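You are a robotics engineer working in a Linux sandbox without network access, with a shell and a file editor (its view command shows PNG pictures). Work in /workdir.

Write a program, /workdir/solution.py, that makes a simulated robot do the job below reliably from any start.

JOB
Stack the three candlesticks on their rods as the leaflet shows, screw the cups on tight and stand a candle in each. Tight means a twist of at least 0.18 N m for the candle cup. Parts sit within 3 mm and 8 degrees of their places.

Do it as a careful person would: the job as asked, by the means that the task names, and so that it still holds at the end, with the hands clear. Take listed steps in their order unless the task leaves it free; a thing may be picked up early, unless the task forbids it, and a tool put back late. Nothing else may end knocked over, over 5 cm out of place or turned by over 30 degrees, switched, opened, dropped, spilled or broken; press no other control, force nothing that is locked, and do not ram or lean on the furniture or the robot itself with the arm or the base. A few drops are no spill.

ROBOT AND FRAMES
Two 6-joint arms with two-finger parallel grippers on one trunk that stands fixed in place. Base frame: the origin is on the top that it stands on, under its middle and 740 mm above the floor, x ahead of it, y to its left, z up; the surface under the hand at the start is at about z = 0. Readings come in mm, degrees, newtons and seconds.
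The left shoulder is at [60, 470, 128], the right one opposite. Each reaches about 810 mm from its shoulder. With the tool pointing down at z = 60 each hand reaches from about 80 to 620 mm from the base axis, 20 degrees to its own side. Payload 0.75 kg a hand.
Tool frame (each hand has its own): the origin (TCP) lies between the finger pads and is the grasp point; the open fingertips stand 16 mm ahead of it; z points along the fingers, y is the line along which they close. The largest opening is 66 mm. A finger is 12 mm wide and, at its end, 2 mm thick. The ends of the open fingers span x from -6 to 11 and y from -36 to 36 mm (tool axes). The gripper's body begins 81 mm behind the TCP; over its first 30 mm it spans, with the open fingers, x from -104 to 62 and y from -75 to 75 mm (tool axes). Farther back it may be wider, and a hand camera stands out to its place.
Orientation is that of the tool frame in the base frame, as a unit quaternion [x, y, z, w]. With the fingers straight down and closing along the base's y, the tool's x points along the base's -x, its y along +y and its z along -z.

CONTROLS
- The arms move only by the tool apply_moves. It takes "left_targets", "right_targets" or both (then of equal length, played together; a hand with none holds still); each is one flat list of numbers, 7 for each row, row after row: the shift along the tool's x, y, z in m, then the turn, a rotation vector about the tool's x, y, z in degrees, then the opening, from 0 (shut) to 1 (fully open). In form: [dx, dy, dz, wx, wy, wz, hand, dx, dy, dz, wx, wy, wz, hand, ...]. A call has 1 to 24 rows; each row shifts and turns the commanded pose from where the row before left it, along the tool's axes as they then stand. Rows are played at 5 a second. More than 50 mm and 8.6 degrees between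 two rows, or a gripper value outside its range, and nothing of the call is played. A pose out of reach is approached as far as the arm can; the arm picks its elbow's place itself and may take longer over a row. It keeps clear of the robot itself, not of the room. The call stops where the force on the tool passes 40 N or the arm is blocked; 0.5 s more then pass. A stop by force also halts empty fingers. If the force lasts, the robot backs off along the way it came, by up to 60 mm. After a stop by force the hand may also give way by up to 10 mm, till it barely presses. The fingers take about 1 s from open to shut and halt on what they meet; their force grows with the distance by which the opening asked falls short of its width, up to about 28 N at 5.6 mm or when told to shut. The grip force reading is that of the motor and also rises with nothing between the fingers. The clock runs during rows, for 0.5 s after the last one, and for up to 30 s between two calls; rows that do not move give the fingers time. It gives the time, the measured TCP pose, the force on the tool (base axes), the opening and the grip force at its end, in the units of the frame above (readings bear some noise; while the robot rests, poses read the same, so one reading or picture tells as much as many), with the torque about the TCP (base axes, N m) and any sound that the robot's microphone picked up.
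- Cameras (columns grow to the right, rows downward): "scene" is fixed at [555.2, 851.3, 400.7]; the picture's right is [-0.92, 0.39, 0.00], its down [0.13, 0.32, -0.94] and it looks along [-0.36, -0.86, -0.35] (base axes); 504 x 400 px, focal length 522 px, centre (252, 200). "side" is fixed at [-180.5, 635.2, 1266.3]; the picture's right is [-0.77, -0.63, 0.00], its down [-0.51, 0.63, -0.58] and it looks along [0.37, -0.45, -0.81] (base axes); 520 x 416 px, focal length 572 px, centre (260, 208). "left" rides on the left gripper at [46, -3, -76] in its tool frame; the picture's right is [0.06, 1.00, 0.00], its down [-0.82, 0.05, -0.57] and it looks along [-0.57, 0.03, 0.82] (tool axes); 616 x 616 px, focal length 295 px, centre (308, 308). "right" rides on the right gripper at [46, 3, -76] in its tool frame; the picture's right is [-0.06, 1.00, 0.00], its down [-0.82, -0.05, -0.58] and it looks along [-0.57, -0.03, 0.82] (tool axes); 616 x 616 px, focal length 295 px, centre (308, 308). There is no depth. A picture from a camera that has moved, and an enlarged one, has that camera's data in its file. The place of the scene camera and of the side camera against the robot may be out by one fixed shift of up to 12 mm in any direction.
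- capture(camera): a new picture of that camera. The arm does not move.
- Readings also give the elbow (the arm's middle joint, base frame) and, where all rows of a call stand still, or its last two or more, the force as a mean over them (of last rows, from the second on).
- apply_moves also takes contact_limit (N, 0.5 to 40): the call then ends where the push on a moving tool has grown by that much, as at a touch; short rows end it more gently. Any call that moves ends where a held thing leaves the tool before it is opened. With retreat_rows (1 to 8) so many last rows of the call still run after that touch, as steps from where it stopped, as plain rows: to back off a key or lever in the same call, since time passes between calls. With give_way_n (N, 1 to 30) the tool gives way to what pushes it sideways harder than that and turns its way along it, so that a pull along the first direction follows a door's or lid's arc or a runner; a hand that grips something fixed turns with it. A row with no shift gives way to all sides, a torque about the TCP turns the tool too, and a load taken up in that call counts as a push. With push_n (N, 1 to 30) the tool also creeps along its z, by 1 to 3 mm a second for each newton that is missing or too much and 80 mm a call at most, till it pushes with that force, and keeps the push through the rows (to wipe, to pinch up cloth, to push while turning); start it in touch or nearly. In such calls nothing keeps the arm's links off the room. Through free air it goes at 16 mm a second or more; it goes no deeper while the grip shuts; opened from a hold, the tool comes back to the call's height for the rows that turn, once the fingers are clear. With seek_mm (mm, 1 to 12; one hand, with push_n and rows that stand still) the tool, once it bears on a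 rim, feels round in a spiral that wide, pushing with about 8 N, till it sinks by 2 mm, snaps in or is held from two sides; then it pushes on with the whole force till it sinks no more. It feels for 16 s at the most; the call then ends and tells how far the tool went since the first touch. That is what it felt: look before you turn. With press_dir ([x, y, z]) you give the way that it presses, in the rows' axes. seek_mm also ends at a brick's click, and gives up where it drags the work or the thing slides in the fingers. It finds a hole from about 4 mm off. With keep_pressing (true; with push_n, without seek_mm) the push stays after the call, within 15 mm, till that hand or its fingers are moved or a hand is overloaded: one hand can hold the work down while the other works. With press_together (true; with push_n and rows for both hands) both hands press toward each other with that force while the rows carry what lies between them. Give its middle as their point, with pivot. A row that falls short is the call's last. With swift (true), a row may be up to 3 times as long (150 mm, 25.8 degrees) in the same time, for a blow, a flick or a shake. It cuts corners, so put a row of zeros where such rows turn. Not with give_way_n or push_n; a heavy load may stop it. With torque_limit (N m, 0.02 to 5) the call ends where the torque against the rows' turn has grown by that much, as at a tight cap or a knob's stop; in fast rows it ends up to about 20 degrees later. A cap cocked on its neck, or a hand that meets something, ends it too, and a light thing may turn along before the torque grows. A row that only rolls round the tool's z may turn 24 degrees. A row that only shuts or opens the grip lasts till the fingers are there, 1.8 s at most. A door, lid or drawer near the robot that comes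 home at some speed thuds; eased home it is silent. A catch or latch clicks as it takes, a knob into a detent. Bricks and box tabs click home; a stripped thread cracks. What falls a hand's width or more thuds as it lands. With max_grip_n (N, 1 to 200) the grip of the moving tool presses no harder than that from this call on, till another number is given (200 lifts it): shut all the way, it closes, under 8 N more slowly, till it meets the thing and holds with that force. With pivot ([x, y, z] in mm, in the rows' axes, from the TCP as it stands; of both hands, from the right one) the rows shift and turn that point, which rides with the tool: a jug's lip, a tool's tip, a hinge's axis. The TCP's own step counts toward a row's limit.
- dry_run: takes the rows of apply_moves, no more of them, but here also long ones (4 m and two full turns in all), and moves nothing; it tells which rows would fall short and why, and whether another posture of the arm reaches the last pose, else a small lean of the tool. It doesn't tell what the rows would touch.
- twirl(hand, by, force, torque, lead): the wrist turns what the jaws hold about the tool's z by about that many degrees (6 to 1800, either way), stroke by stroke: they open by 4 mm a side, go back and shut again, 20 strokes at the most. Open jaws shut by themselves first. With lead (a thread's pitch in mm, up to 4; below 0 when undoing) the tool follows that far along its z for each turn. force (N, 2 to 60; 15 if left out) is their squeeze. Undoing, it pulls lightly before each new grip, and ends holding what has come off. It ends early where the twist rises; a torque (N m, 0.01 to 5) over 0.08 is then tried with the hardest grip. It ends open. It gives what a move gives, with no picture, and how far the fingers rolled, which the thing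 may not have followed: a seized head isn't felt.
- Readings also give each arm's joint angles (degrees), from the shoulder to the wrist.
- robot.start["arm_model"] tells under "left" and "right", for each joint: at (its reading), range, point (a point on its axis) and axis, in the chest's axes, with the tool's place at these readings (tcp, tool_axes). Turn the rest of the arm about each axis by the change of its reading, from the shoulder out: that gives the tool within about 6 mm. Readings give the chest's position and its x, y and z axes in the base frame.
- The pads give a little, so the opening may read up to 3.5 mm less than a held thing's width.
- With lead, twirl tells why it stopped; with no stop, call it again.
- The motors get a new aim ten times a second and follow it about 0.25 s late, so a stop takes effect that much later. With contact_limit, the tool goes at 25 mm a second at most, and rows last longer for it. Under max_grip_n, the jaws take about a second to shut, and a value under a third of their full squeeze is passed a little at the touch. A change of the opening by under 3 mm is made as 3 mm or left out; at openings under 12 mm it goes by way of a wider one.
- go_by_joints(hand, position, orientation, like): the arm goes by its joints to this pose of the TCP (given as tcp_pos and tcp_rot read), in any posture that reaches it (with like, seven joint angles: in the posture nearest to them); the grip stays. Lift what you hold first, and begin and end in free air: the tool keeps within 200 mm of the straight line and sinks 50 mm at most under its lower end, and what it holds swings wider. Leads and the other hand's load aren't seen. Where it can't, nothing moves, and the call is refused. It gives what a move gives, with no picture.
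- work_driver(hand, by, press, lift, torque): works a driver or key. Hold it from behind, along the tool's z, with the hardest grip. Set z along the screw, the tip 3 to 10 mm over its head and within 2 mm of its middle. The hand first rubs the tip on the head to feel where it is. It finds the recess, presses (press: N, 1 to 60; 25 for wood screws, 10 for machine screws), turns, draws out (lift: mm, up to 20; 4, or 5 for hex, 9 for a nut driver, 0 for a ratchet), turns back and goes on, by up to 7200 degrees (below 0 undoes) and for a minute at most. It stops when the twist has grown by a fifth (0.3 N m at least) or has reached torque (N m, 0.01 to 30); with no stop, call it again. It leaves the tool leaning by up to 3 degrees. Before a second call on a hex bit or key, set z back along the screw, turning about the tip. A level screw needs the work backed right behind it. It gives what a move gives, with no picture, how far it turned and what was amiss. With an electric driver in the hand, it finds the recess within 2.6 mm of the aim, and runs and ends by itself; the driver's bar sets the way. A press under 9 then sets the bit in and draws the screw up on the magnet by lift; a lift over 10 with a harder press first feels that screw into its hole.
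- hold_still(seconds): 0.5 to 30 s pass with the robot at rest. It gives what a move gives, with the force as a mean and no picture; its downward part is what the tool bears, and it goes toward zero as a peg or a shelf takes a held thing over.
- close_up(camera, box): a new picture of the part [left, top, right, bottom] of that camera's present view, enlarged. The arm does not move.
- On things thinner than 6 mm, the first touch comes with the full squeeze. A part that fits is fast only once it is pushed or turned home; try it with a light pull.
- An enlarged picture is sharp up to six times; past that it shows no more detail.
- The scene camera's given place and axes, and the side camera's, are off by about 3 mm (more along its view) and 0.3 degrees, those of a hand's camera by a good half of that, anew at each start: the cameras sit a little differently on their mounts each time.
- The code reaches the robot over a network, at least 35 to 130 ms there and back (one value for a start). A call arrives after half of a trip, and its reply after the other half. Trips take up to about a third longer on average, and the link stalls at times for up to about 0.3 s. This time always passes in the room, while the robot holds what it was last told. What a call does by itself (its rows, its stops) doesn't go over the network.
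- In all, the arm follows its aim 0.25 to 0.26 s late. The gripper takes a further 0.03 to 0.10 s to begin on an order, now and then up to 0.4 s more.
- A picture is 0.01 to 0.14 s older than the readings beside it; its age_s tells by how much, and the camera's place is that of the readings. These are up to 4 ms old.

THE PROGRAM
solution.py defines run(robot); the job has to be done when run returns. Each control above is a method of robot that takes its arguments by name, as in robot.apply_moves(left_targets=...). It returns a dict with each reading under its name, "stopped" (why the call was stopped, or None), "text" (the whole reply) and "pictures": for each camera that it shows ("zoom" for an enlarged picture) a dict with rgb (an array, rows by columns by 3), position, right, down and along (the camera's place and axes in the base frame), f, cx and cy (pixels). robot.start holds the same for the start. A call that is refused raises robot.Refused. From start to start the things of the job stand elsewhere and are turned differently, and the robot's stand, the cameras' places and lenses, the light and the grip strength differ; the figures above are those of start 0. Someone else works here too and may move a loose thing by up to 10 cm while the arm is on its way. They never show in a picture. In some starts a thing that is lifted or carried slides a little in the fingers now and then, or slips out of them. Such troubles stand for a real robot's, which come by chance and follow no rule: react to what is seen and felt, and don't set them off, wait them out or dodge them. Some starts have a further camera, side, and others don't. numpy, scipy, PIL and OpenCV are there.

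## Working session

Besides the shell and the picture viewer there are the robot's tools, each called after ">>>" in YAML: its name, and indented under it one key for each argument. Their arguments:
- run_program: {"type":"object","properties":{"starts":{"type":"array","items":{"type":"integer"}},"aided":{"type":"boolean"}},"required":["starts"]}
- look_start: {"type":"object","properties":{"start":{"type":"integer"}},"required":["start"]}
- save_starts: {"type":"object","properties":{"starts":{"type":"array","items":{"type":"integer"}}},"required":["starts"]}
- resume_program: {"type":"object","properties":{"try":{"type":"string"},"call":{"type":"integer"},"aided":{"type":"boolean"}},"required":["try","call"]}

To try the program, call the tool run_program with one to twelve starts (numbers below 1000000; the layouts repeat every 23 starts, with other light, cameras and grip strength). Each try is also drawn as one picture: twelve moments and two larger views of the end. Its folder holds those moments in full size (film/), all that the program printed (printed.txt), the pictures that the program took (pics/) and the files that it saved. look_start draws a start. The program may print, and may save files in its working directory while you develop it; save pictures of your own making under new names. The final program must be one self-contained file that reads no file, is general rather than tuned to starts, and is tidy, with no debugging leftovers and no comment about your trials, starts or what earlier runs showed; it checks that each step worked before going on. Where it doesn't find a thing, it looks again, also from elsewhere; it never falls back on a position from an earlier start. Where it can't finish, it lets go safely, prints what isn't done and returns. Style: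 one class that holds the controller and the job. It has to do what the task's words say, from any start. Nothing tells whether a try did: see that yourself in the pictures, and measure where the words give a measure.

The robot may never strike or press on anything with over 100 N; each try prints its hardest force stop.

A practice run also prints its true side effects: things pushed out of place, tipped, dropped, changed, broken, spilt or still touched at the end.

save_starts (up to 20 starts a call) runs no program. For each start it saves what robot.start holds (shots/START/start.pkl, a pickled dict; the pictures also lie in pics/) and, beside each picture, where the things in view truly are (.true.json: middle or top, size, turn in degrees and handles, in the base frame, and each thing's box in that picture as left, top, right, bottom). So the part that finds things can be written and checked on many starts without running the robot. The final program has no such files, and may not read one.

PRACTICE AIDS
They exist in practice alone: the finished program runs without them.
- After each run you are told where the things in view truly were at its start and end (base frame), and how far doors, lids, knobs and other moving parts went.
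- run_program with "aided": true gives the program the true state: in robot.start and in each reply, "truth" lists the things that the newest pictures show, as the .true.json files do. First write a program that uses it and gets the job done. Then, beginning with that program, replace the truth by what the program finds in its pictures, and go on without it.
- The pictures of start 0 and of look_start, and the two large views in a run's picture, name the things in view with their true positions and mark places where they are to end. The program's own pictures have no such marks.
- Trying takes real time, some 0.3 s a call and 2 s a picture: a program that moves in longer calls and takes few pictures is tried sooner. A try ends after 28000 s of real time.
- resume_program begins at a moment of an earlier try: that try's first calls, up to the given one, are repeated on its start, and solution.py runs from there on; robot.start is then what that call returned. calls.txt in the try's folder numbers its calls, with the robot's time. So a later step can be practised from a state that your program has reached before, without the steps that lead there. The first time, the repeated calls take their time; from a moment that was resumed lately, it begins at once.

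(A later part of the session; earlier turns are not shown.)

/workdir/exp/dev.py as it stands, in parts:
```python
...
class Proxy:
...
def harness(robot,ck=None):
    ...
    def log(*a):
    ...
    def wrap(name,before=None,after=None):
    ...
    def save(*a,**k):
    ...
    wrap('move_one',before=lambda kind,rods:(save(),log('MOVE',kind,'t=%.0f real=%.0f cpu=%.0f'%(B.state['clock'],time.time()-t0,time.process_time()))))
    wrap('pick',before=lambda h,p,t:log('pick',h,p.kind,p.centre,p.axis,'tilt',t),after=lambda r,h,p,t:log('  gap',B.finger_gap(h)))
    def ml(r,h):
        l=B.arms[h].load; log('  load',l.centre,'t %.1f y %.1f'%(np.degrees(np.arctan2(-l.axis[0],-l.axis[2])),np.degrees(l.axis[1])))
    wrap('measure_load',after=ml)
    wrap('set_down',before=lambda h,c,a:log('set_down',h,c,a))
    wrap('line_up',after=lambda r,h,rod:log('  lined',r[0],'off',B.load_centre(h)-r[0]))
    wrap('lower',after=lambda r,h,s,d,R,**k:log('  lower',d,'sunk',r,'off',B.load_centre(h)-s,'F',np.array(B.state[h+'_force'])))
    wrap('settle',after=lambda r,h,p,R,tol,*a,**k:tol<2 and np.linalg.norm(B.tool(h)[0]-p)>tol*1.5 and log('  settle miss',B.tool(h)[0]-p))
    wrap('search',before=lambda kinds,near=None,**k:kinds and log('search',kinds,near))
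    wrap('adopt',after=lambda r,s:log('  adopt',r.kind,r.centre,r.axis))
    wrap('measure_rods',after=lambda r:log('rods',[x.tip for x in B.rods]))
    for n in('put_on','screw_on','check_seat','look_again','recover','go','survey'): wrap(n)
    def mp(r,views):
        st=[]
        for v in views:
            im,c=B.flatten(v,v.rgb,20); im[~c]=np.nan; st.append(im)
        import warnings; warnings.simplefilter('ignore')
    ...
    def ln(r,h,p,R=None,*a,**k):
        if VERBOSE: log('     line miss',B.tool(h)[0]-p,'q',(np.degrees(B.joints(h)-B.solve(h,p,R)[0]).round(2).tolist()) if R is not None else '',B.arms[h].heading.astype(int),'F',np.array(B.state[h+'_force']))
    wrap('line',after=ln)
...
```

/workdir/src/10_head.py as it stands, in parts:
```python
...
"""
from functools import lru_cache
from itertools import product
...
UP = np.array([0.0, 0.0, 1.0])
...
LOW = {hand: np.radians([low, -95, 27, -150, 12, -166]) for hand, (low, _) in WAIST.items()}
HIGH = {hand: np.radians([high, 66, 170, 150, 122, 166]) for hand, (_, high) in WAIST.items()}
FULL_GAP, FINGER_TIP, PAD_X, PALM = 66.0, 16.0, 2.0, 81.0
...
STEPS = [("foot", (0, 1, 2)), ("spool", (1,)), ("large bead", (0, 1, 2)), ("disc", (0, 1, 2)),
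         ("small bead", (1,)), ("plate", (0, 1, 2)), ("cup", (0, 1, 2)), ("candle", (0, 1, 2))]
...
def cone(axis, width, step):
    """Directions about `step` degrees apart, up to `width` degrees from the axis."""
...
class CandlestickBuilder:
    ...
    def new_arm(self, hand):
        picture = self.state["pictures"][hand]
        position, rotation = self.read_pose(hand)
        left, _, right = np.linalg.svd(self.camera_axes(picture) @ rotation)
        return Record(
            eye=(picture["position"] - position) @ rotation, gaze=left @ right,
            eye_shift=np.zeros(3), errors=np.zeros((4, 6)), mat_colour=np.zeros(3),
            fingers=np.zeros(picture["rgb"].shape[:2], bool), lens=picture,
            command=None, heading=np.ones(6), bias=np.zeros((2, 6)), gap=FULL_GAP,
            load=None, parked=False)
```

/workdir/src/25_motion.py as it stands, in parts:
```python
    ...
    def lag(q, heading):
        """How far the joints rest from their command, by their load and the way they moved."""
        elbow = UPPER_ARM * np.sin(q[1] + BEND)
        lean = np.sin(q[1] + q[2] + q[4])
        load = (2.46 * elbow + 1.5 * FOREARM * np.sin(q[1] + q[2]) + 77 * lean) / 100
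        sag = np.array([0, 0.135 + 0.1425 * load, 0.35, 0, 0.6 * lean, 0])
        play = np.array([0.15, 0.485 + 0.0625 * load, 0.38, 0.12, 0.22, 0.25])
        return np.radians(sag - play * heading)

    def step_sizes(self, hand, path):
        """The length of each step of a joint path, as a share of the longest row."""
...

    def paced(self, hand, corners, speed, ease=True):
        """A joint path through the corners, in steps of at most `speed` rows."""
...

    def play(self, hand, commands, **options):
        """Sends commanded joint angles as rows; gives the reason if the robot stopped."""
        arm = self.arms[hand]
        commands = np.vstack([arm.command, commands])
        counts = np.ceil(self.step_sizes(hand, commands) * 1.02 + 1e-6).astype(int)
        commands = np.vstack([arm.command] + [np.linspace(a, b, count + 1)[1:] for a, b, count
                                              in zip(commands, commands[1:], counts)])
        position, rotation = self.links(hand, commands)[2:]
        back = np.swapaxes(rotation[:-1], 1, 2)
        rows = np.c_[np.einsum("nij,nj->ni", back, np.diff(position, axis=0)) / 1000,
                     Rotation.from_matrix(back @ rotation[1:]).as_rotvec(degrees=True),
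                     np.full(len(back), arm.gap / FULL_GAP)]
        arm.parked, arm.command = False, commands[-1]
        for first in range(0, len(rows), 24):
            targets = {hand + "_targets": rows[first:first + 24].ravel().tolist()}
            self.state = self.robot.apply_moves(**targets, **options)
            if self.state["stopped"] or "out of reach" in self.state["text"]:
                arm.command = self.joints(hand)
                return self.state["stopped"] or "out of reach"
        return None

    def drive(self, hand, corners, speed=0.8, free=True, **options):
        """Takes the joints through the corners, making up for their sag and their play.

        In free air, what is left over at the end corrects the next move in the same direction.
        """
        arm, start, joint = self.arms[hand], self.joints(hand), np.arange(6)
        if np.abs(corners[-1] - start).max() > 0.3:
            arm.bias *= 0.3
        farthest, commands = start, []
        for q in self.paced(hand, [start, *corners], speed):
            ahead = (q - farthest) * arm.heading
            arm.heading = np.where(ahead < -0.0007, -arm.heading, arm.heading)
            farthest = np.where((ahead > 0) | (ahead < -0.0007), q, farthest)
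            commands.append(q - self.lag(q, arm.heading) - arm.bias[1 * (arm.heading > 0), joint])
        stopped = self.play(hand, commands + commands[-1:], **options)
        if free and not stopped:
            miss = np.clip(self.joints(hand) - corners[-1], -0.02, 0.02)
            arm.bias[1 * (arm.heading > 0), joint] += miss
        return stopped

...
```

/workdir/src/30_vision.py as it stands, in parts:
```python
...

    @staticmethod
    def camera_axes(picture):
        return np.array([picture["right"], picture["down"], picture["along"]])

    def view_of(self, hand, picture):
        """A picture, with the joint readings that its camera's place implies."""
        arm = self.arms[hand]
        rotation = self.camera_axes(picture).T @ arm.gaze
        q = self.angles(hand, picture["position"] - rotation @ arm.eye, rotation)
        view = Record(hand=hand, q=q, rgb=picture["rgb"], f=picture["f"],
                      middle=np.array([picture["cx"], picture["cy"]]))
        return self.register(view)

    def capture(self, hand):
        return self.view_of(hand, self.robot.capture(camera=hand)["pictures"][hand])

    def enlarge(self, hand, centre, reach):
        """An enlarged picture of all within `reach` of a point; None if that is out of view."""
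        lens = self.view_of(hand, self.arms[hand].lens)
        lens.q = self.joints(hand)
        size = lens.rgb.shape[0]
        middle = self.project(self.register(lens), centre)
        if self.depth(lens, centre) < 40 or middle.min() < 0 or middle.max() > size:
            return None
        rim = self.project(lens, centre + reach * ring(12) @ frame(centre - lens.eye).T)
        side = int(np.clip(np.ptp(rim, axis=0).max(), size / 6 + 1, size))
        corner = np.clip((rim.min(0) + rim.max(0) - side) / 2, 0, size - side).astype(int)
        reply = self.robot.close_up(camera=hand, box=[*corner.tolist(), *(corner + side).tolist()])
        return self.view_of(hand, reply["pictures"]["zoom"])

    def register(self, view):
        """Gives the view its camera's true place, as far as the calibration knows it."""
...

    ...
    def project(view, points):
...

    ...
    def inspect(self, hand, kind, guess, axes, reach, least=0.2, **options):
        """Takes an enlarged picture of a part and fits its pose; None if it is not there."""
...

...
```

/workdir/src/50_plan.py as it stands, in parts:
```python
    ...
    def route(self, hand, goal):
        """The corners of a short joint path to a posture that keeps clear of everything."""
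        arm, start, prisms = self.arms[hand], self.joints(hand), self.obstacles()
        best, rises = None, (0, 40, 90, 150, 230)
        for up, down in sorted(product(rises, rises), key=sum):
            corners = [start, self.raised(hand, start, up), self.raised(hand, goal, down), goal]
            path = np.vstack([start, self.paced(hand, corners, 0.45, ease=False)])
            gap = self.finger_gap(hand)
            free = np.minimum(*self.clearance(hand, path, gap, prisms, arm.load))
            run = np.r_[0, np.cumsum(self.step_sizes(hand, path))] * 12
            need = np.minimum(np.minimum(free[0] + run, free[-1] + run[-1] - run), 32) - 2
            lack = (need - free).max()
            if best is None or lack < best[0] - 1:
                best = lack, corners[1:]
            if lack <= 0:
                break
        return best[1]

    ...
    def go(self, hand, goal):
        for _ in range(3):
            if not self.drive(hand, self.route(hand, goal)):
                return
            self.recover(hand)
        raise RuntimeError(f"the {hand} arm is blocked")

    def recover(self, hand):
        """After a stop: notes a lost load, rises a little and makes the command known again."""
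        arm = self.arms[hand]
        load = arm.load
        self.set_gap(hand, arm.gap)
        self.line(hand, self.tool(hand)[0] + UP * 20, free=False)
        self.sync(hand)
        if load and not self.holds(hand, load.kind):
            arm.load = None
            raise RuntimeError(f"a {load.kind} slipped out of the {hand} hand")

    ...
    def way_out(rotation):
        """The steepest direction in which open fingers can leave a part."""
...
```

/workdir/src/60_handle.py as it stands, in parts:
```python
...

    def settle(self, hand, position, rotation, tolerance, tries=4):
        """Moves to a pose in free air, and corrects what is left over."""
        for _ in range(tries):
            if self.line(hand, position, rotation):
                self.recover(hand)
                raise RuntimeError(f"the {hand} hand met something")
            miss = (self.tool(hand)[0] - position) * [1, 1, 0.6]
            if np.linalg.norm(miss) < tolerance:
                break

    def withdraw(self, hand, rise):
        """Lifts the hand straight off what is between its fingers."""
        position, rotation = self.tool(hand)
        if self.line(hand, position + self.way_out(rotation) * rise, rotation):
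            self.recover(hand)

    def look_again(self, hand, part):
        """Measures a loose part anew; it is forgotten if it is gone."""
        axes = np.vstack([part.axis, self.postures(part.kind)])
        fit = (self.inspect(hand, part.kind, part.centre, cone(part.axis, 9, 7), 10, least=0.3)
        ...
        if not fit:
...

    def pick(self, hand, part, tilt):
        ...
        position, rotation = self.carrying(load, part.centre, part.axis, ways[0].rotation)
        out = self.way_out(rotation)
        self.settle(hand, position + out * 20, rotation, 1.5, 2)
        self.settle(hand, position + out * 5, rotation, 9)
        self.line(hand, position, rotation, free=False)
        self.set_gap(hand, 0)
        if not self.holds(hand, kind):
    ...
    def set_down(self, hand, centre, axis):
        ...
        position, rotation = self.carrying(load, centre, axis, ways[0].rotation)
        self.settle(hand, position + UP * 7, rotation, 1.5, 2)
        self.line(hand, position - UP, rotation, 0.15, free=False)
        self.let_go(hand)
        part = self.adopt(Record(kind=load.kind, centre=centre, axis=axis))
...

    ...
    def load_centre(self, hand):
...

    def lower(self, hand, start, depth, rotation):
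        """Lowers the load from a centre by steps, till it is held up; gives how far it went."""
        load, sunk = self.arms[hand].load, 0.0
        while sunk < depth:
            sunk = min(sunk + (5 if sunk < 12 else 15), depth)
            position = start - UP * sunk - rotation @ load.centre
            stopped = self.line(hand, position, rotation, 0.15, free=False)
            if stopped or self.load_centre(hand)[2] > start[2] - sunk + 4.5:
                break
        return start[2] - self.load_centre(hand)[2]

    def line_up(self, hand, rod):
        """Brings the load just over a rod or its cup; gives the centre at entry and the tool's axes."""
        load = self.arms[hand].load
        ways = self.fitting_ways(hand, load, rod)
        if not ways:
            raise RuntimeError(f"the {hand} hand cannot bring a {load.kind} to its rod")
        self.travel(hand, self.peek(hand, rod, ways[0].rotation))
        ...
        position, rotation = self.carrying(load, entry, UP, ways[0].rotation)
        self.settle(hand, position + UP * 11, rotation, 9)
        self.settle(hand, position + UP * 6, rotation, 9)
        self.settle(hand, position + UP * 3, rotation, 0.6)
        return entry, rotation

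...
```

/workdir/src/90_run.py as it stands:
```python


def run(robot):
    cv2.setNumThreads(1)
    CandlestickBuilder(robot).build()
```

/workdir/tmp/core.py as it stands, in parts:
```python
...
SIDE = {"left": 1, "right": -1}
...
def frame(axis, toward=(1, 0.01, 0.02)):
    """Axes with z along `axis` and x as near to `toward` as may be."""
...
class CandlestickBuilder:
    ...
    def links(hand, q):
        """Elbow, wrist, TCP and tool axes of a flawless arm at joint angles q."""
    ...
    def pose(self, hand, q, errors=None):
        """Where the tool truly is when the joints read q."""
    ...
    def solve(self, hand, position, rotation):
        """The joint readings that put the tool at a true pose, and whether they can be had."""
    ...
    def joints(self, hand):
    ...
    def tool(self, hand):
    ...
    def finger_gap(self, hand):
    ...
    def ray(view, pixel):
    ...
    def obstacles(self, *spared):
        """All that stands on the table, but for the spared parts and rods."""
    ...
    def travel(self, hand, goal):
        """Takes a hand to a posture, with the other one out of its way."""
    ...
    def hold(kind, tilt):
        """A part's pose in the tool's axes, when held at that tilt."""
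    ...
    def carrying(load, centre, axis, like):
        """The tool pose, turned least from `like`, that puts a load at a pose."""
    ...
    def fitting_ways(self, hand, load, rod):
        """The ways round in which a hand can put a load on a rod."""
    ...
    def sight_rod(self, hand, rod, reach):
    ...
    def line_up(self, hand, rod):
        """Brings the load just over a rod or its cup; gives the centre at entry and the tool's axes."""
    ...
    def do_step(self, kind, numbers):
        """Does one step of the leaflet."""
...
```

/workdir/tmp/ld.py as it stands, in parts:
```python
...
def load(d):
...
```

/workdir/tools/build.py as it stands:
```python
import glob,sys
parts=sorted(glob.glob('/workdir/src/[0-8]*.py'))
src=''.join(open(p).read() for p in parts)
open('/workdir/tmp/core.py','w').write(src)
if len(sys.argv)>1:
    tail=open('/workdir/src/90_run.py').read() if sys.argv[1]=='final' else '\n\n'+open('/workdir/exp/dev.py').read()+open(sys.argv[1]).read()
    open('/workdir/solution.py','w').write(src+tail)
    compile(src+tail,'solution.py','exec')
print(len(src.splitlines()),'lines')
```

View /workdir/tmp/m.png

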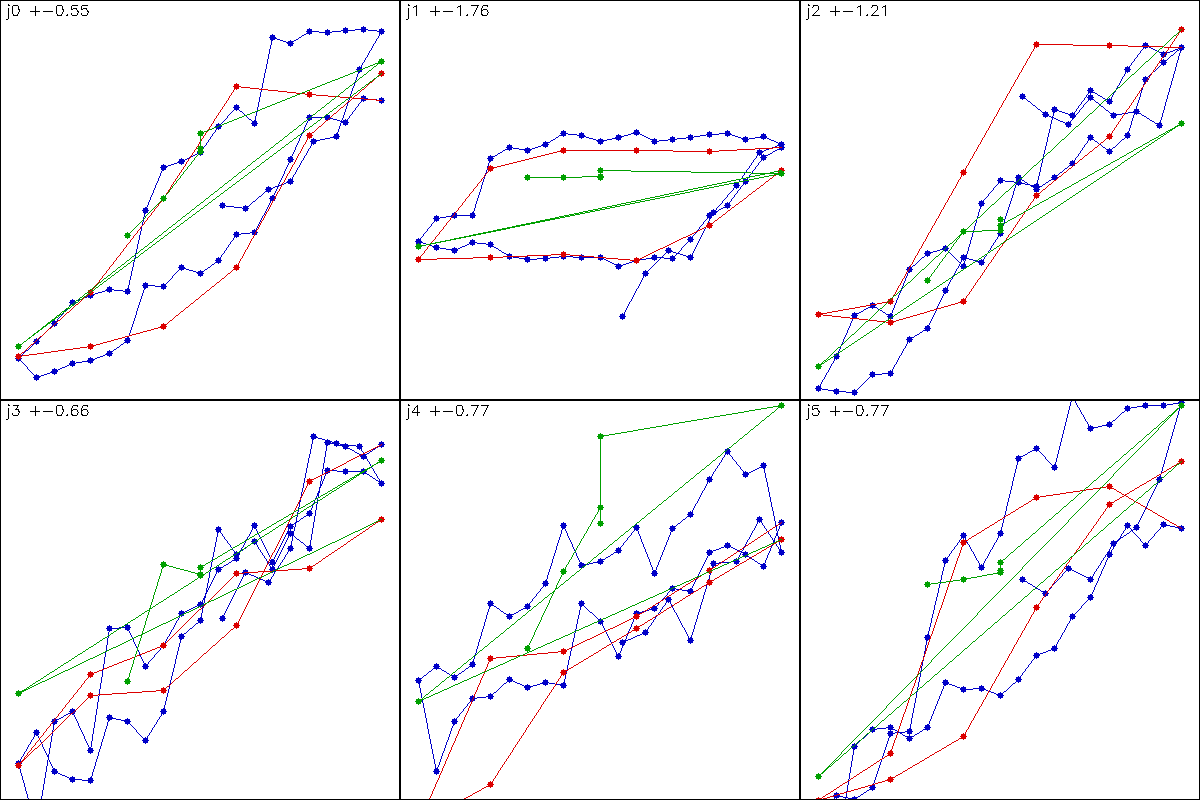

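```bash
cd /workdir; L=runs/015_start0/log.txt; awk '$1>=517 && $1<=540' $L | cut -c1-150
```

```text
517   inspect disc OK sc 0.51 col 0.56 at [293.8 -83.5 209.2] d [-0.5 -0.8  0.4] tilt 0.9
517   load [ 3.9  0.1 12.2] t 20.5 y -0.2
518   inspect rod OK sc 0.39 col 1.00 at [318.  -60.5 185.6] d [0.5 0.5 0.8] tilt 0.0
519      line miss [-0.9 -1.1  0.3] q [-0.01, -0.06, 0.11, -0.34, -0.27, 0.29] [ 1 -1  1 -1 -1  1] F [ 11.1 -26.4   8.5]
520      line miss [ 0.5 -0.5 -0.3] q [0.04, -0.05, 0.19, -0.04, -0.34, 0.02] [ 1 -1  1  1 -1 -1] F [ 10.8 -26.3   7.5]
521      line miss [0.2 0.2 0.2] q [0.04, 0.26, -0.56, -0.04, 0.52, 0.1] [ 1 -1  1  1 -1 -1] F [ 12.2 -25.8   8.2]
521   lined [318.5 -60.8 190.8] off [0.1 0.3 3.2]
522      line miss [0.1 0.7 4.4] q [0.03, 0.05, -0.94, 0.02, 0.87, -0.09] [ 1 -1  1  1 -1 -1] F [  9.3 -22.7   8.4]
523      line miss [0.1 0.9 9.3] q [0.05, -0.75, -0.28, -0.03, 0.17, -0.02] [ 1 -1  1  1 -1  1] F [  8.5 -19.   10.6]
523   lower 53.28 sunk 0.68 off [ 0.1  0.7 -0.7] F [  8.5 -19.   10.6]
524      line miss [-0.1  1.  -4.3] q [0.01, 0.0, 0.71, 0.09, -0.15, -0.18] [ 1  1 -1  1  1 -1] F [-9.4 21.1 -8.9]
526   inspect disc OK sc 0.51 col 0.58 at [295.7 -83.5 203.8] d [-1.  -0.8  0.3] tilt 0.1
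526   load [ 3.9  0.1 12.2] t 20.5 y -0.2
527   inspect rod OK sc 0.38 col 1.00 at [317.7 -60.4 185.8] d [-0.9  0.4  1. ] tilt 0.0
528      line miss [ 0.1 -1.4  0.2] q [-0.11, -0.18, 0.4, 0.16, -0.72, -0.37] [ 1 -1  1 -1 -1  1] F [ 11.3 -25.6   8.8]
529      line miss [ 0.3  0.3 -0.5] q [0.05, -0.28, 0.61, -0.04, -0.47, 0.07] [ 1 -1  1 -1 -1  1] F [ 11.  -27.    7.6]
530      line miss [0.4 0.9 3.5] q [0.11, 0.0, -0.67, -0.12, 0.64, 0.12] [-1 -1  1 -1 -1 -1] F [  8.4 -19.5   6.6]
531      line miss [-1.4 -0.5  0.8] q [-0.14, 0.02, -0.2, -0.01, 0.18, -0.21] [-1 -1  1  1 -1 -1] F [  7.5 -17.1   4.5]
532      line miss [-1.2 -0.5 -1.1] q [-0.12, -0.1, 0.39, -0.02, -0.29, -0.21] [ 1 -1  1  1 -1  1] F [ 10.2 -23.5   7.1]
533      line miss [-0.1  2.  -5.1] q [0.14, -0.03, 0.87, -0.18, -0.04, 0.56] [ 1  1 -1  1  1  1] F [-7.9 16.1 -8.4]
533   settle miss [-0.1  2.  -5.1]
533   lined [318.3 -60.9 190.8] off [-0.2  2.1 -2.1]
534      line miss [ 0.5  0.9 -1.5] q [0.13, 0.07, 0.1, -0.13, 0.14, 0.52] [-1 -1  1  1 -1 -1] F [ 11.6 -22.4   7.5]
535      line miss [0.2 1.  0.1] q [0.08, -0.01, -0.04, -0.04, 0.27, 0.41] [-1 -1  1  1 -1 -1] F [ 3.3 -7.2 -0.9]
536      line miss [0.3 1.1 0.9] q [0.11, -0.07, -0.07, -0.12, 0.3, 0.29] [-1 -1  1  1 -1 -1] F [  8.2 -16.6   4.6]
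537      line miss [ 0.1  1.1 14.7] q [0.11, -1.12, -0.57, -0.17, 0.45, 0.19] [-1 -1  1  1 -1 -1] F [  6.  -11.6   5.5]
537   lower 53.28 sunk 15.31 off [  0.2   0.8 -15.3] F [  6.  -11.6   5.5]
539      line miss [0.  0.2 3.5] q [-0.04, 0.03, -0.7, 0.14, 0.38, -0.02] [-1  1 -1  1  1 -1] F [ -9.3  22.1 -10.3]
540   inspect disc OK sc 0.41 col 0.80 at [317.6 -59.8 138.2] d [-0.7  1.1  1.2] tilt 0.4
540 MOVE disc t=684 real=583 cpu=6
540 pick right disc [167.7 -72.7  13.4] [-0.4 -0.   0.9] tilt 30
```

```bash
cd /workdir; python3 - <<'E'
s=open('src/25_motion.py').read()
a=s.index("    def play("); 
s=s[:a]+'''    def play(self, hand, commands, **options):
        """Sends commanded joint angles as rows; gives the reason if they were cut short."""
        arm = self.arms[hand]
        commands = np.vstack([arm.command, commands])
        counts = np.ceil(self.step_sizes(hand, commands) * 1.02 + 1e-6).astype(int)
        commands = np.vstack([arm.command] + [np.linspace(a, b, count + 1)[1:] for a, b, count
                                              in zip(commands, commands[1:], counts)])
        position, rotation = self.links(hand, commands)[2:]
        back = np.swapaxes(rotation[:-1], 1, 2)
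        rows = np.c_[np.einsum("nij,nj->ni", back, np.diff(position, axis=0)) / 1000,
                     Rotation.from_matrix(back @ rotation[1:]).as_rotvec(degrees=True),
                     np.full(len(back), arm.gap / FULL_GAP)]
        arm.parked, arm.command = False, commands[-1]
        for first in range(0, len(rows), 24):
            targets = {hand + "_targets": rows[first:first + 24].ravel().tolist()}
            self.state = self.robot.apply_moves(**targets, **options)
            if self.state["stopped"] or "out of reach" in self.state["text"]:
                self.take_stock(hand)
                return self.state["stopped"] or "out of reach"
        return None

    def take_stock(self, hand):
        """Goes on from the joint readings, after a move that the robot ended by itself."""
        arm = self.arms[hand]
        arm.aim, arm.trim = self.joints(hand), np.zeros(3)
        arm.command = arm.aim - self.lag(arm.aim, arm.heading)

    def drive(self, hand, corners, speed=0.8, **options):
        """Takes the joints through the corners, making up for their sag and their play."""
        arm, commands = self.arms[hand], []
        for q in self.paced(hand, [arm.aim, *corners], speed):
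            ahead = (q - arm.farthest) * arm.heading
            arm.heading = np.where(ahead < -0.0007, -arm.heading, arm.heading)
            arm.farthest = np.where((ahead > 0) | (ahead < -0.0007), q, arm.farthest)
            commands.append(q - self.lag(q, arm.heading))
        arm.aim = corners[-1]
        return self.play(hand, commands + commands[-1:], **options)

    def line(self, hand, position, rotation, speed=0.4, **options):
        """Moves the tool straight to a true pose, with the trim that the last moves called for."""
        arm = self.arms[hand]
        start, facing = self.pose(hand, arm.aim)
        shift, turned = position + arm.trim - start, Rotation.from_matrix(rotation @ facing.T)
        shares = np.linspace(0, 1, int(np.linalg.norm(shift) / 10) + 2)[1:, None]
        facings = Rotation.from_rotvec(shares * turned.as_rotvec()).as_matrix() @ facing
        corners = self.solve(hand, start + shares * shift, facings)[0]
        slack = np.radians([1.5, 3, 10, 3, 3, 3])
        corners = np.clip(corners, LOW[hand] - slack, HIGH[hand] + slack)
        return self.drive(hand, list(corners), speed, **options)

    def sync(self, hand):
        """Makes the commanded pose known again, in free air."""
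        arm = self.arms[hand]
        self.take_stock(hand)
        position, rotation = self.links(hand, arm.command)[2:]
        with suppress(self.robot.Refused):
            self.state = self.robot.go_by_joints(
                hand=hand, position=position.tolist(), like=self.state[hand + "_joint angles"],
                orientation=Rotation.from_matrix(rotation).as_quat().tolist())

    def set_gap(self, hand, gap, **options):
        """Opens or shuts the fingers and waits for them."""
        arm = self.arms[hand]
        arm.gap = min(gap, FULL_GAP)
        self.play(hand, [arm.command] * 2, **options)
'''
s=s.replace("play = np.array([0.15, 0.485 + 0.0625 * load, 0.38, 0.12, 0.22, 0.25])","play = np.array([0.12, 0.485 + 0.0625 * load, 0.33, 0.08, 0.18, 0.2])")
open('src/25_motion.py','w').write(s)
s=open('src/10_head.py').read()
s=s.replace("command=None, heading=np.ones(6), bias=np.zeros((2, 6)), gap=FULL_GAP,\n            load=None, parked=False)","aim=None, command=None, trim=np.zeros(3), heading=np.ones(6), farthest=np.zeros(6),\n            gap=FULL_GAP, load=None, parked=False)")
s=s.replace("from functools","from contextlib import suppress\nfrom functools")
open('src/10_head.py','w').write(s)
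s=open('src/50_plan.py').read()
s=s.replace("arm, start, prisms = self.arms[hand], self.joints(hand), self.obstacles()","arm, start, prisms = self.arms[hand], self.arms[hand].aim, self.obstacles()")
s=s.replace('''        for _ in range(3):
            if not self.drive(hand, self.route(hand, goal)):''','''        self.arms[hand].trim = np.zeros(3)
        for _ in range(3):
            if not self.drive(hand, self.route(hand, goal)):''')
s=s.replace('''        self.line(hand, self.tool(hand)[0] + UP * 20, free=False)
''','''        position, rotation = self.tool(hand)
        self.line(hand, position + UP * 20, rotation)
''')
open('src/50_plan.py','w').write(s)
s=open('src/60_handle.py').read()
a=s.index("    def settle("); b=s.index("    def look_again")
s=s[:a]+'''    def close_in(self, hand, position, rotation, heights, tolerance=0.0):
        """Comes down toward a pose in free air, each step correcting what the last left over.

        From the third step on it ends as soon as the tool is in line within the tolerance.
        """
        arm, out = self.arms[hand], self.way_out(rotation)
        for number, height in enumerate(heights):
            if self.line(hand, position + out * height, rotation):
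                self.recover(hand)
                raise RuntimeError(f"the {hand} hand met something")
            miss = self.tool(hand)[0] - position - out * height
            if number >= 2 and np.hypot(miss[0], miss[1]) < tolerance:
                return
            if np.linalg.norm(miss) > 0.4:
                arm.trim = arm.trim - np.clip(0.75 * miss, -3, 3)

    def withdraw(self, hand, rise):
        """Lifts the hand straight off what is between its fingers."""
        arm = self.arms[hand]
        position, rotation = self.pose(hand, arm.aim)
        position = np.append((position - arm.trim)[:2], self.tool(hand)[0][2])
        if self.line(hand, position + self.way_out(rotation) * rise, rotation):
            self.recover(hand)

'''+s[b:]
s=s.replace('''        out = self.way_out(rotation)
        self.settle(hand, position + out * 20, rotation, 1.5, 2)
        self.settle(hand, position + out * 5, rotation, 9)
        self.line(hand, position, rotation, free=False)
''','''        self.close_in(hand, position, rotation, (24, 8, 0))
''')
s=s.replace('''        self.settle(hand, position + UP * 7, rotation, 1.5, 2)
        self.line(hand, position - UP, rotation, 0.15, free=False)
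''','''        self.close_in(hand, position, rotation, (12, 5))
        self.line(hand, position - UP * 1.5, rotation, 0.15)
''')
a=s.index("    def lower("); b=s.index("    def line_up")
s=s[:a]+'''    def lower(self, hand, start, depth, rotation):
        """Lowers the load from a centre, with a light push if it sticks; gives how far it sank."""
        origin, asked, sunk = start - rotation @ self.arms[hand].load.centre, 0.0, 0.0
        while sunk < depth - 1.5:
            further = min(asked + (7 if sunk < 5 else 22), sunk + 22, depth + min(asked - sunk, 9))
            if further < asked + 1:
                break
            asked = further
            stopped = self.line(hand, origin - UP * asked, rotation, 0.17)
            sunk = start[2] - self.load_centre(hand)[2]
            if stopped:
                return sunk
        if asked > sunk + 4:
            self.line(hand, origin - UP * (sunk + 2), rotation)
        return sunk

'''+s[b:]
s=s.replace('''        self.settle(hand, position + UP * 11, rotation, 9)
        self.settle(hand, position + UP * 6, rotation, 9)
        self.settle(hand, position + UP * 3, rotation, 0.6)
''','''        self.close_in(hand, position, rotation, (12, 8, 5, 3.8, 2.6, 1.5), 0.7)
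''')
open('src/60_handle.py','w').write(s)
s=open('exp/dev.py').read()
a=s.index("    wrap('settle'"); b=s.index("    wrap('search'")
s=s[:a]+s[b:]
s=s.replace("'q',(np.degrees(B.joints(h)-B.solve(h,p,R)[0]).round(2).tolist()) if R is not None else '',","'trim',B.arms[h].trim,")
open('exp/dev.py','w').write(s)
E
cat > exp/e3.py <<'E'
VERBOSE=1
def run(robot):
    B=harness(robot,'/workdir/runs/015_start0/ck_568.pkl')
    for h,a in B.arms.items(): a.aim=a.farthest=B.joints(h); a.trim=np.zeros(3)
    try:
        try: B.do_step(*STEPS[4])
        except RuntimeError: B.do_step(*STEPS[4])
        B.do_step(*STEPS[5])
        def stop(hand,rod): B.save(); B.log('holding cup',hand,[r is rod for r in B.rods]); raise ValueError
        B.screw_on=stop
        B.do_step(*STEPS[6])
    except Exception as e: B.log(traceback.format_exc()); print(repr(e))
E
python3 tools/build.py exp/e3.py; cat > tools/brief.sh <<'E'
grep -v "line miss" runs/$1/log.txt | cut -c1-150 | grep "lined\|lower\|pick \|set_down\|SOUND\|STOP\|SHORT\|search\|REJ\|MOVE\|SETB\|REFU\|TWIRL" | awk '{printf "%s%s", ($2=="MOVE"?"\n":" |"), $0}' | sed 's/  */ /g; s/real=[0-9]* cpu=[0-9]*//; s/\[ /[/g; s/ \]/]/g; s/ F \[[^]]*\]//g; s/\[0. 0. 1.\]//' | cut -c1-${2:-400}; echo
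E
```

```text
1534 lines
```

>>> resume_program:
  try: "015_start0"
  call: 568

```text
start 0: the program ran to its end; ended at 877 s after 102 calls; force stops 0; side effects: sticks cup2 is still touched; picture: runs/017_start0/film.png
truly, at the start (base frame, mm): candlestick plank middle [315.0, -65.0, 97.0], turned -90.0 degrees; bell foot middle [413.0, -530.0, 18.0], turned -44.0 degrees; large bead middle [238.0, -302.0, 25.0], turned 130.0 degrees; turned disc middle [165.0, -74.0, 13.0], turned 90.0 degrees; drip plate middle [304.0, -509.0, 14.0], turned 77.0 degrees; dinner candle middle [309.0, -407.0, 52.0], turned 34.0 degrees; bell foot middle [395.0, 390.0, 20.0], turned -93.0 degrees; turned spool middle [377.0, -256.0, 26.0], turned -154.0 degrees; large bead middle [476.0, -10.0, 25.0], turned 37.0 degrees; turned disc middle [473.0, 149.0, 15.0], turned -55.0 degrees; small bead middle [483.0, 232.0, 20.0], turned 134.0 degrees; drip plate middle [326.0, 306.0, 14.0], turned 39.0 degrees; dinner candle middle [508.0, -341.0, 52.0], turned -71.0 degrees; bell foot middle [226.0, 31.0, 21.0], turned -3.0 degrees; large bead middle [493.0, 74.0, 25.0], turned -100.0 degrees; turned disc middle [243.0, 363.0, 15.0], turned 11.0 degrees
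truly, at the end (base frame, mm): candlestick plank middle [315.0, -65.0, 97.0], turned -90.0 degrees; bell foot middle [315.0, -65.0, 53.0], turned 58.0 degrees; large bead middle [315.0, -66.0, 115.0], turned 95.0 degrees; turned disc middle [316.0, -165.0, 103.0], turned -18.0 degrees; drip plate middle [316.0, -165.0, 114.0], turned 62.0 degrees; dinner candle middle [309.0, -407.0, 52.0], turned 34.0 degrees; bell foot middle [315.0, 34.0, 53.0], turned 148.0 degrees; turned spool middle [315.0, -65.0, 82.0], turned 166.0 degrees; large bead middle [316.0, -165.0, 81.0], turned 18.0 degrees; turned disc middle [315.0, -65.0, 137.0], turned -44.0 degrees; small bead middle [315.0, -66.0, 154.0], turned 86.0 degrees; drip plate middle [315.0, 35.0, 114.0], turned 6.0 degrees; dinner candle middle [508.0, -341.0, 52.0], turned -71.0 degrees; bell foot middle [315.0, -166.0, 53.0], turned -137.0 degrees; large bead middle [314.0, 35.0, 81.0], turned -124.0 degrees; turned disc middle [315.0, 35.0, 103.0], turned -17.0 degrees
ValueError()
```

```bash
cd /workdir; sh tools/brief.sh 017_start0; tail -12 runs/017_start0/log.txt | cut -c1-150; grep -B7 -A4 "lined" runs/017_start0/log.txt | grep "miss" | cut -c1-70 | head -24; ls runs/017_start0
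```

```text
568 MOVE small bead t=732  |568 pick left small bead [480.2 239.9 19.4]  tilt 20 |571 inspect small bead REJECTED sc 0.05 col 0.01 at [477.6 231.6 11.4] d [-2.6 -8.3 -8.1] tilt 11.3 |572 inspect small bead REJECTED sc 0.05 col 0.01 at [471.9 233.7 20.2] d [-8.2 -6.1 0.8] tilt 11.9 |572 search ['small bead'] [480.2 239.9 19.4] |576 SETBACK look_again a small bead was not where it had been
576 MOVE small bead t=742  |576 pick left small bead [445.2 333. 19.2]  tilt 20 |590 lined [317.7 -61.5 195.3] off [-0.3 -0.2 6.4] |598 lower 41.28 sunk 36.42 off [1.1 1.5 -33.]
601 MOVE plate t=777  |601 pick left plate [321.7 310.8 14.1]  tilt 10 |615 lined [315.2 39.2 134.9] off [0.5 0.1 4.6] |617 lower 20.40 sunk 19.39 off [1. 0.8 -19.4]
620 MOVE plate t=804  |620 pick left plate [190.2 220.4 14.1]  tilt 20 |635 lined [317.4 -61.9 189.8] off [0. 0.1 4.2] |639 lower 20.28 sunk 19.05 off [1.3 1.2 -18.2]
642 MOVE plate t=834  |642 pick right plate [314.8 -505.6 14.]  tilt 10 |657 lined [320.5 -160.7 134.7] off [0.2 -0.1 7.1] |659 lower 20.24 sunk 20.02 off [0.1 -0. -20.]
662 MOVE cup t=866  |662 pick right cup [464.2 -84.1 25.3]  tilt 0

    ~~~~~~~~~~~~~^^^^^^^^^^^^
  File "solution.py", line 1571, in g
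    try: r=f(*a,**k)
           ~^^^^^^^^
  File "solution.py", line 1521, in move_one
    self.screw_on(hand, rod)
    ~~~~~~~~~~~~~^^^^^^^^^^^
  File "solution.py", line 1629, in stop
    def stop(hand,rod): B.save(); B.log('holding cup',hand,[r is rod for r in B.rods]); raise ValueError
                                                                                        ^^^^^^^^^^^^^^^^
ValueError

588      line miss [ 0.3 -1.8 -0.6] trim [0. 0. 0.] [-1 -1  1  1 -1 -1
589      line miss [-0.7  0.3  0.2] trim [-0.2  1.4  0.4] [ 1 -1  1  1
590      line miss [-0.4 -0.2  1.3] trim [0.3 1.1 0.3] [ 1 -1  1 -1 -1
591      line miss [-0.2  0.6  6.9] trim [0.3 1.1 0.3] [ 1 -1  1 -1 -1
592      line miss [ 0.5  1.6 12.9] trim [0.3 1.1 0.3] [ 1 -1  1 -1 -1
593      line miss [ 0.6  1.3 11.7] trim [0.3 1.1 0.3] [ 1 -1  1 -1 -1
594      line miss [ 1.1  1.4 16.9] trim [0.3 1.1 0.3] [ 1 -1  1 -1 -1
613      line miss [ 0.1 -1.3  1.1] trim [0. 0. 0.] [ 1 -1  1  1 -1  1
614      line miss [ 0.4 -0.5  0.2] trim [-0.1  0.9 -0.8] [ 1 -1  1  1
615      line miss [ 0.5  0.1 -0.4] trim [-0.4  1.4 -1. ] [ 1 -1  1  1
616      line miss [1.  0.7 1.5] trim [-0.4  1.4 -1. ] [ 1  1  1  1 -1
617      line miss [1.  0.9 2.6] trim [-0.4  1.4 -1. ] [ 1  1  1 -1 -1
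619      line miss [ 0.9  1.1 -0.7] trim [-0.4  1.4 -1. ] [ 1 -1 -1  1
632      line miss [ 1.7 -0.4 -1.3] trim [0. 0. 0.] [-1 -1  1  1 -1 -1
633      line miss [ 0.  -0.2 -0.4] trim [-1.3  0.3  1. ] [-1 -1  1  1
634      line miss [-0.5 -0.7  0.1] trim [-1.3  0.5  1.3] [-1 -1  1  1
635      line miss [0.  0.1 0.4] trim [-1.   1.   1.2] [ 1 -1  1  1 -1
636      line miss [0.8 0.7 6.9] trim [-1.   1.   1.2] [ 1 -1  1  1 -1
637      line miss [1.1 1.5 7.5] trim [-1.   1.   1.2] [ 1 -1  1  1 -1
638      line miss [0.9 1.4 8.7] trim [-1.   1.   1.2] [ 1 -1  1  1 -1
639      line miss [1.2 1.2 2.9] trim [-1.   1.   1.2] [ 1  1 -1  1  1
655      line miss [ 0.9  0.5 -1.7] trim [0. 0. 0.] [-1 -1  1  1 -1 -1
656      line miss [ 0.2 -0.3  0.3] trim [-0.7 -0.4  1.3] [-1 -1  1  1
657      line miss [ 0.2 -0.1  2.1] trim [-0.8 -0.2  1.1] [ 1  1  1  1
calls.txt
ck_568.pkl
ck_576.pkl
ck_601.pkl
ck_620.pkl
ck_642.pkl
ck_662.pkl
ck_670.pkl
film
film.png
log.txt
pics
printed.txt
solution.py
tiles
```

```bash
cd /workdir
cat > exp/e3.py <<'E'
def run(robot):
    B=harness(robot,'/workdir/runs/017_start0/ck_601.pkl'); h='left'; rod=B.rods[1]
    load=B.hold('plate',20); w=B.fitting_ways(h,load,rod)[0]; R=w.rotation
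    p=B.carrying(load,rod.tip+UP*28,UP,R)[0]; F=frame(UP,R[:,2]); B.log(F[:,0],F[:,1],np.degrees(w.q))
    B.arms[h].gap=66; B.travel(h,B.solve(h,p,R)[0])
    for o in [(0,-20,0),(0,-35,0),(0,-20,0),(0,0,0),(0,20,0),(0,35,0),(0,20,0),(0,0,0),(-20,0,0),(-40,0,0),(-20,0,0),(0,0,0),(0,0,15),(0,0,0),(0,0,-10),(0,0,0)]:
        B.line(h,p+F@o,R); fit=B.sight_rod(h,rod,6); ray=fit.centre-fit.view.eye; top=fit.view.eye+ray*(rod.tip[2]-fit.view.eye[2])/ray[2]
        B.log('EST',o,B.arms[h].heading.astype(int),((top-rod.tip)@F).round(2).tolist(),'fit',(fit.centre-rod.tip)@F,'read-view',(B.tool(h)[0]-fit.view.tcp)@F)
E
python3 tools/build.py exp/e3.py
```

```text
1534 lines
```

>>> resume_program:
  try: "017_start0"
  call: 601

```text
start 0: the program ran to its end; ended at 806 s after 33 calls; force stops 0; side effects: none; picture: runs/018_start0/film.png
truly, at the start (base frame, mm): candlestick plank middle [315.0, -65.0, 97.0], turned -90.0 degrees; bell foot middle [413.0, -530.0, 18.0], turned -44.0 degrees; large bead middle [238.0, -302.0, 25.0], turned 130.0 degrees; turned disc middle [165.0, -74.0, 13.0], turned 90.0 degrees; drip plate middle [304.0, -509.0, 14.0], turned 77.0 degrees; dinner candle middle [309.0, -407.0, 52.0], turned 34.0 degrees; bell foot middle [395.0, 390.0, 20.0], turned -93.0 degrees; turned spool middle [377.0, -256.0, 26.0], turned -154.0 degrees; large bead middle [476.0, -10.0, 25.0], turned 37.0 degrees; turned disc middle [473.0, 149.0, 15.0], turned -55.0 degrees; small bead middle [483.0, 232.0, 20.0], turned 134.0 degrees; drip plate middle [326.0, 306.0, 14.0], turned 39.0 degrees; dinner candle middle [508.0, -341.0, 52.0], turned -71.0 degrees; bell foot middle [226.0, 31.0, 21.0], turned -3.0 degrees; large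 bead middle [493.0, 74.0, 25.0], turned -100.0 degrees; turned disc middle [243.0, 363.0, 15.0], turned 11.0 degrees
truly, at the end (base frame, mm): candlestick plank middle [315.0, -65.0, 97.0], turned -90.0 degrees; bell foot middle [315.0, -65.0, 53.0], turned 58.0 degrees; large bead middle [315.0, -66.0, 115.0], turned 95.0 degrees; turned disc middle [316.0, -165.0, 103.0], turned -18.0 degrees; drip plate middle [304.0, -509.0, 14.0], turned 77.0 degrees; dinner candle middle [309.0, -407.0, 52.0], turned 34.0 degrees; bell foot middle [315.0, 34.0, 53.0], turned 148.0 degrees; turned spool middle [315.0, -65.0, 82.0], turned 166.0 degrees; large bead middle [316.0, -165.0, 81.0], turned 18.0 degrees; turned disc middle [315.0, -65.0, 137.0], turned -44.0 degrees; small bead middle [315.0, -65.0, 154.0], turned 86.0 degrees; drip plate middle [326.0, 306.0, 14.0], turned 39.0 degrees; dinner candle middle [508.0, -341.0, 52.0], turned -71.0 degrees; bell foot middle [315.0, -165.0, 53.0], turned -137.0 degrees; large bead middle [314.0, 35.0, 81.0], turned -124.0 degrees; turned disc middle [315.0, 35.0, 103.0], turned -17.0 degrees
```

```bash
cd /workdir; grep -v inspect runs/018_start0/log.txt | cut -c1-150; awk '$1>=584 && $1<=601' runs/017_start0/log.txt | grep -v miss | cut -c1-140
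```

```text
601 [ 0.4 -0.9  0. ] [ 0.9  0.4 -0. ] [-66.4  36.3  47.2   2.6  74.4   2.7]
604 EST (0, -20, 0) [-1 -1  1  1 -1 -1] [-0.11, 0.43, 0.0] fit [-1.6 -0.1  2. ] read-view [-0.2  0.9 -0.5]
606 EST (0, -35, 0) [-1  1 -1  1  1 -1] [-0.39, 0.71, 0.0] fit [-1.8 -0.1  2. ] read-view [-0.3  1.  -0.3]
608 EST (0, -20, 0) [ 1 -1  1 -1 -1  1] [0.01, 0.52, 0.0] fit [-1.6 -0.   2.1] read-view [-0.6  1.  -0.5]
610 EST (0, 0, 0) [ 1  1 -1 -1  1  1] [0.21, 0.19, 0.0] fit [-1.7  0.1  2.6] read-view [-0.4  1.2 -0.5]
612 EST (0, 20, 0) [ 1  1 -1 -1  1  1] [0.23, -0.08, 0.0] fit [-1.5  0.3  2.4] read-view [-0.5  1.  -0.3]
614 EST (0, 35, 0) [ 1  1 -1 -1  1  1] [0.07, 0.02, 0.0] fit [-1.2  0.6  1.7] read-view [-0.3  0.9 -0.3]
616 EST (0, 20, 0) [-1 -1  1  1 -1 -1] [-0.02, -0.11, 0.0] fit [-1.3  0.2  1.8] read-view [-0.2  1.1 -0.4]
618 EST (0, 0, 0) [-1 -1  1  1 -1 -1] [0.24, 0.36, 0.0] fit [-1.6  0.3  2.6] read-view [-0.6  1.1 -0.4]
620 EST (-20, 0, 0) [ 1 -1  1  1 -1  1] [0.02, 0.28, 0.0] fit [-0.8  0.3  0.9] read-view [-0.3  1.  -0.3]
622 EST (-40, 0, 0) [ 1 -1  1 -1 -1  1] [-0.26, 0.36, 0.0] fit [-1.9  0.3  1.4] read-view [-0.3  1.  -0.3]
624 EST (-20, 0, 0) [-1  1 -1 -1  1 -1] [0.26, 0.38, 0.0] fit [-0.9  0.3  1.3] read-view [-0.5  1.  -0.3]
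626 EST (0, 0, 0) [-1  1 -1  1  1 -1] [0.24, 0.24, 0.0] fit [-1.4  0.2  2.3] read-view [-0.7  1.1 -0.4]
628 EST (0, 0, 15) [-1  1 -1  1  1 -1] [0.65, 0.18, 0.0] fit [-1.2  0.1  2.9] read-view [-0.4  1.2 -0.6]
630 EST (0, 0, 0) [-1 -1  1  1 -1  1] [0.15, 0.07, 0.0] fit [-1.9 -0.   2.8] read-view [-0.5  1.1 -0.7]
632 EST (0, 0, -10) [-1 -1  1  1 -1  1] [0.3, 0.4, 0.0] fit [-1.6  0.3  2.4] read-view [-0.3  0.9 -0.6]
634 EST (0, 0, 0) [-1  1 -1  1  1  1] [-0.15, 0.25, 0.0] fit [-1.8  0.2  2.3] read-view [-0.2  0.9 -0.4]
584   inspect small bead OK sc 0.55 col 0.73 at [443.1 334.1  65.6] d [ 0.1 -0.8 -0.4] tilt 0.9
584   load [1.6 0.1 9.5] t 21.0 y -0.3
584   gap 26.40
586   inspect small bead OK sc 0.52 col 0.69 at [329.9 -70.2 214.2] d [-1.1 -1.1  0.5] tilt 1.3
586   load [1.6 0.1 9.5] t 20.9 y -0.1
587   inspect rod OK sc 0.51 col 1.00 at [317.5 -60.4 186.3] d [-0.8  0.5  1.5] tilt 0.0
590   lined [317.7 -61.5 195.3] off [-0.3 -0.2  6.4]
598   lower 41.28 sunk 36.42 off [  1.1   1.5 -33. ] F [-10.7  22.3  -3.8]
601   inspect small bead OK sc 0.41 col 0.75 at [317.5 -61.2 154. ] d [-0.2  0.3  0.5] tilt 0.0
601 MOVE plate t=777 real=74 cpu=2
601 pick left plate [321.7 310.8  14.1] [0. 0. 1.] tilt 10
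```

```bash
cd /workdir; cat > tmp/p5.py <<'E'
from ld import *
np.set_printoptions(precision=2)
for f in sorted(glob.glob('runs/010_*')):
    T,B,views,S,LOG=load(f)
    for h in SIDE:
        Q=np.array([l[2] for l in LOG if l[0]==h]); D=[];E=[];A=[]
        for v in views:
            if v.hand!=h: continue
            q=Q[np.abs(Q[5:16]-v.q).sum(1).argmin()+5]
            p,R=B.links(h,q)[2:]; p2,R2=B.links(h,v.q)[2:]
            D.append(p-p2); E.append((p-p2)@R); A.append(Rotation.from_matrix(R2.T@R).as_rotvec(degrees=True))
        print(f[-7:],h,'base',np.mean(D,0),np.std(D,0),'tool',np.mean(E,0),np.std(E,0),'rot',np.mean(A,0),np.std(A,0))
        if f.endswith('23'): print(np.array(D).T)
E
python3 tmp/p5.py; cat runs/011_start0/pics/000_left.json
```

```text
start23 left base [ 0.43  0.06 -0.13] [0.49 0.33 0.27] tool [0.24 0.19 0.11] [0.47 0.48 0.26] rot [-0.06  0.07 -0.04] [0.04 0.07 0.05]
[[ 0.14 -0.22 -0.    0.26  0.59  0.86  0.83 -0.16  0.18  0.82  1.43]
 [-0.02  0.06 -0.12 -0.27  0.17  0.41  0.53  0.1   0.4  -0.68  0.1 ]
 [-0.04 -0.31 -0.62 -0.2   0.07 -0.14 -0.47  0.03 -0.2   0.17  0.34]]
start23 right base [-0.28  0.12  0.39] [0.31 0.3  0.17] tool [-0.11  0.37 -0.39] [0.26 0.24 0.17] rot [-0.02  0.02  0.  ] [0.06 0.06 0.03]
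[[-0.01 -0.07 -0.09 -0.06  0.07 -0.51 -0.75 -0.24 -0.49 -0.04 -0.88]
 [ 0.28  0.17  0.24  0.18  0.15  0.45  0.06  0.43  0.31 -0.49 -0.44]
 [ 0.5   0.61  0.52  0.22  0.27  0.49  0.16  0.12  0.58  0.3   0.53]]
start28 left base [ 0.03 -0.47 -0.2 ] [0.61 0.74 0.22] tool [-0.03  0.49  0.22] [0.62 0.69 0.28] rot [-0.07 -0.09 -0.  ] [0.04 0.04 0.04]
start28 right base [-0.13  0.21  0.11] [0.28 0.26 0.14] tool [-0.16 -0.05 -0.1 ] [0.32 0.26 0.18] rot [-0.02  0.05  0.03] [0.04 0.05 0.03]
start31 left base [ 0.35  0.31 -0.25] [0.75 0.71 0.21] tool [0.71 0.12 0.19] [0.71 0.56 0.19] rot [-0.03 -0.08  0.  ] [0.06 0.07 0.05]
start31 right base [-0.16 -0.28 -0.02] [0.25 0.25 0.12] tool [-0.05  0.01  0.01] [0.3  0.36 0.12] rot [ 0.05 -0.    0.  ] [0.04 0.02 0.05]
start43 left base [0.52 0.02 0.12] [0.34 0.44 0.24] tool [ 0.01 -0.11 -0.13] [0.59 0.48 0.23] rot [-0.07  0.03  0.01] [0.06 0.07 0.04]
start43 right base [-0.16 -0.05  0.02] [0.51 0.36 0.17] tool [-0.1   0.41 -0.01] [0.35 0.35 0.15] rot [-0.    0.05  0.04] [0.08 0.06 0.05]
{"position": [243.0, 1.8, 308.6], "right": [-0.0574, 0.9983, 0.0135], "down": [0.8218, 0.0395, 0.5684], "along": [0.5669, 0.0437, -0.8227], "f": 295.4, "cx": 308.0, "cy": 308.0, "age_s": 0.097}
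```

```bash
cd /workdir; python3 - <<'E'
s=open('src/30_vision.py').read()
a=s.index("    @staticmethod\n    def camera_axes"); b=s.index("    def capture")
s=s[:a]+'''    def view_of(self, hand, picture):
        """A picture of a hand camera, with the joint readings at which it was taken."""
        return self.register(Record(hand=hand, q=self.joints(hand), rgb=picture["rgb"], f=picture["f"],
                                    middle=np.array([picture["cx"], picture["cy"]])))

'''+s[b:]
s=s.replace('''        lens.q = self.joints(hand)
''','').replace("self.project(self.register(lens), centre)","self.project(lens, centre)")
open('src/30_vision.py','w').write(s)
s=open('src/10_head.py').read()
s=s.replace('''        left, _, right = np.linalg.svd(self.camera_axes(picture) @ rotation)
''','''        axes = np.array([picture["right"], picture["down"], picture["along"]])
        left, _, right = np.linalg.svd(axes @ rotation)
''')
open('src/10_head.py','w').write(s)
E
grep "holding\|pick\|load\|gap" runs/017_start0/log.txt | tail -5 | cut -c1-100
cat > exp/e3.py <<'E'
VERBOSE=1
def run(robot):
    B=harness(robot,'/workdir/runs/017_start0/ck_670.pkl'); h='right'; rod=B.rods[2]; P=B.robot
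    def st(tag): 
        p,R=B.tool(h); B.log(tag,'cup',B.load_centre(h)-entry,'tcp',p-entry,'q',np.degrees(B.joints(h)),'gap',B.finger_gap(h),'F',B.state[h+'_force'],'T',B.state[h+'_wrist_torque'])
    try:
        entry,R=B.line_up(h,rod); st('lined')
        B.lower(h,entry,11,R); st('lowered')
        for k in range(5):
            B.state=P.twirl(hand=h,by=720,lead=1.25,torque=0.25); st('twirl')
            if k==0: B.log(B.state['text'])
            B.inspect(h,'cup',entry-UP*(3+2*k),cone(UP,6,6),8)
        r=P.capture(camera='scene'); B.log(list(r))
    except Exception as e: B.log(traceback.format_exc()); print(repr(e))
E
python3 tools/build.py exp/e3.py
```

```text
662 pick right cup [464.2 -84.1  25.3] [0. 0. 1.] tilt 0
670   load [ 2.7 -0.1 12.2] t -0.2 y -0.4
670   gap 31.40
670 holding cup right [False, False, True]
    def stop(hand,rod): B.save(); B.log('holding cup',hand,[r is rod for r in B.rods]); raise ValueE
1526 lines
```

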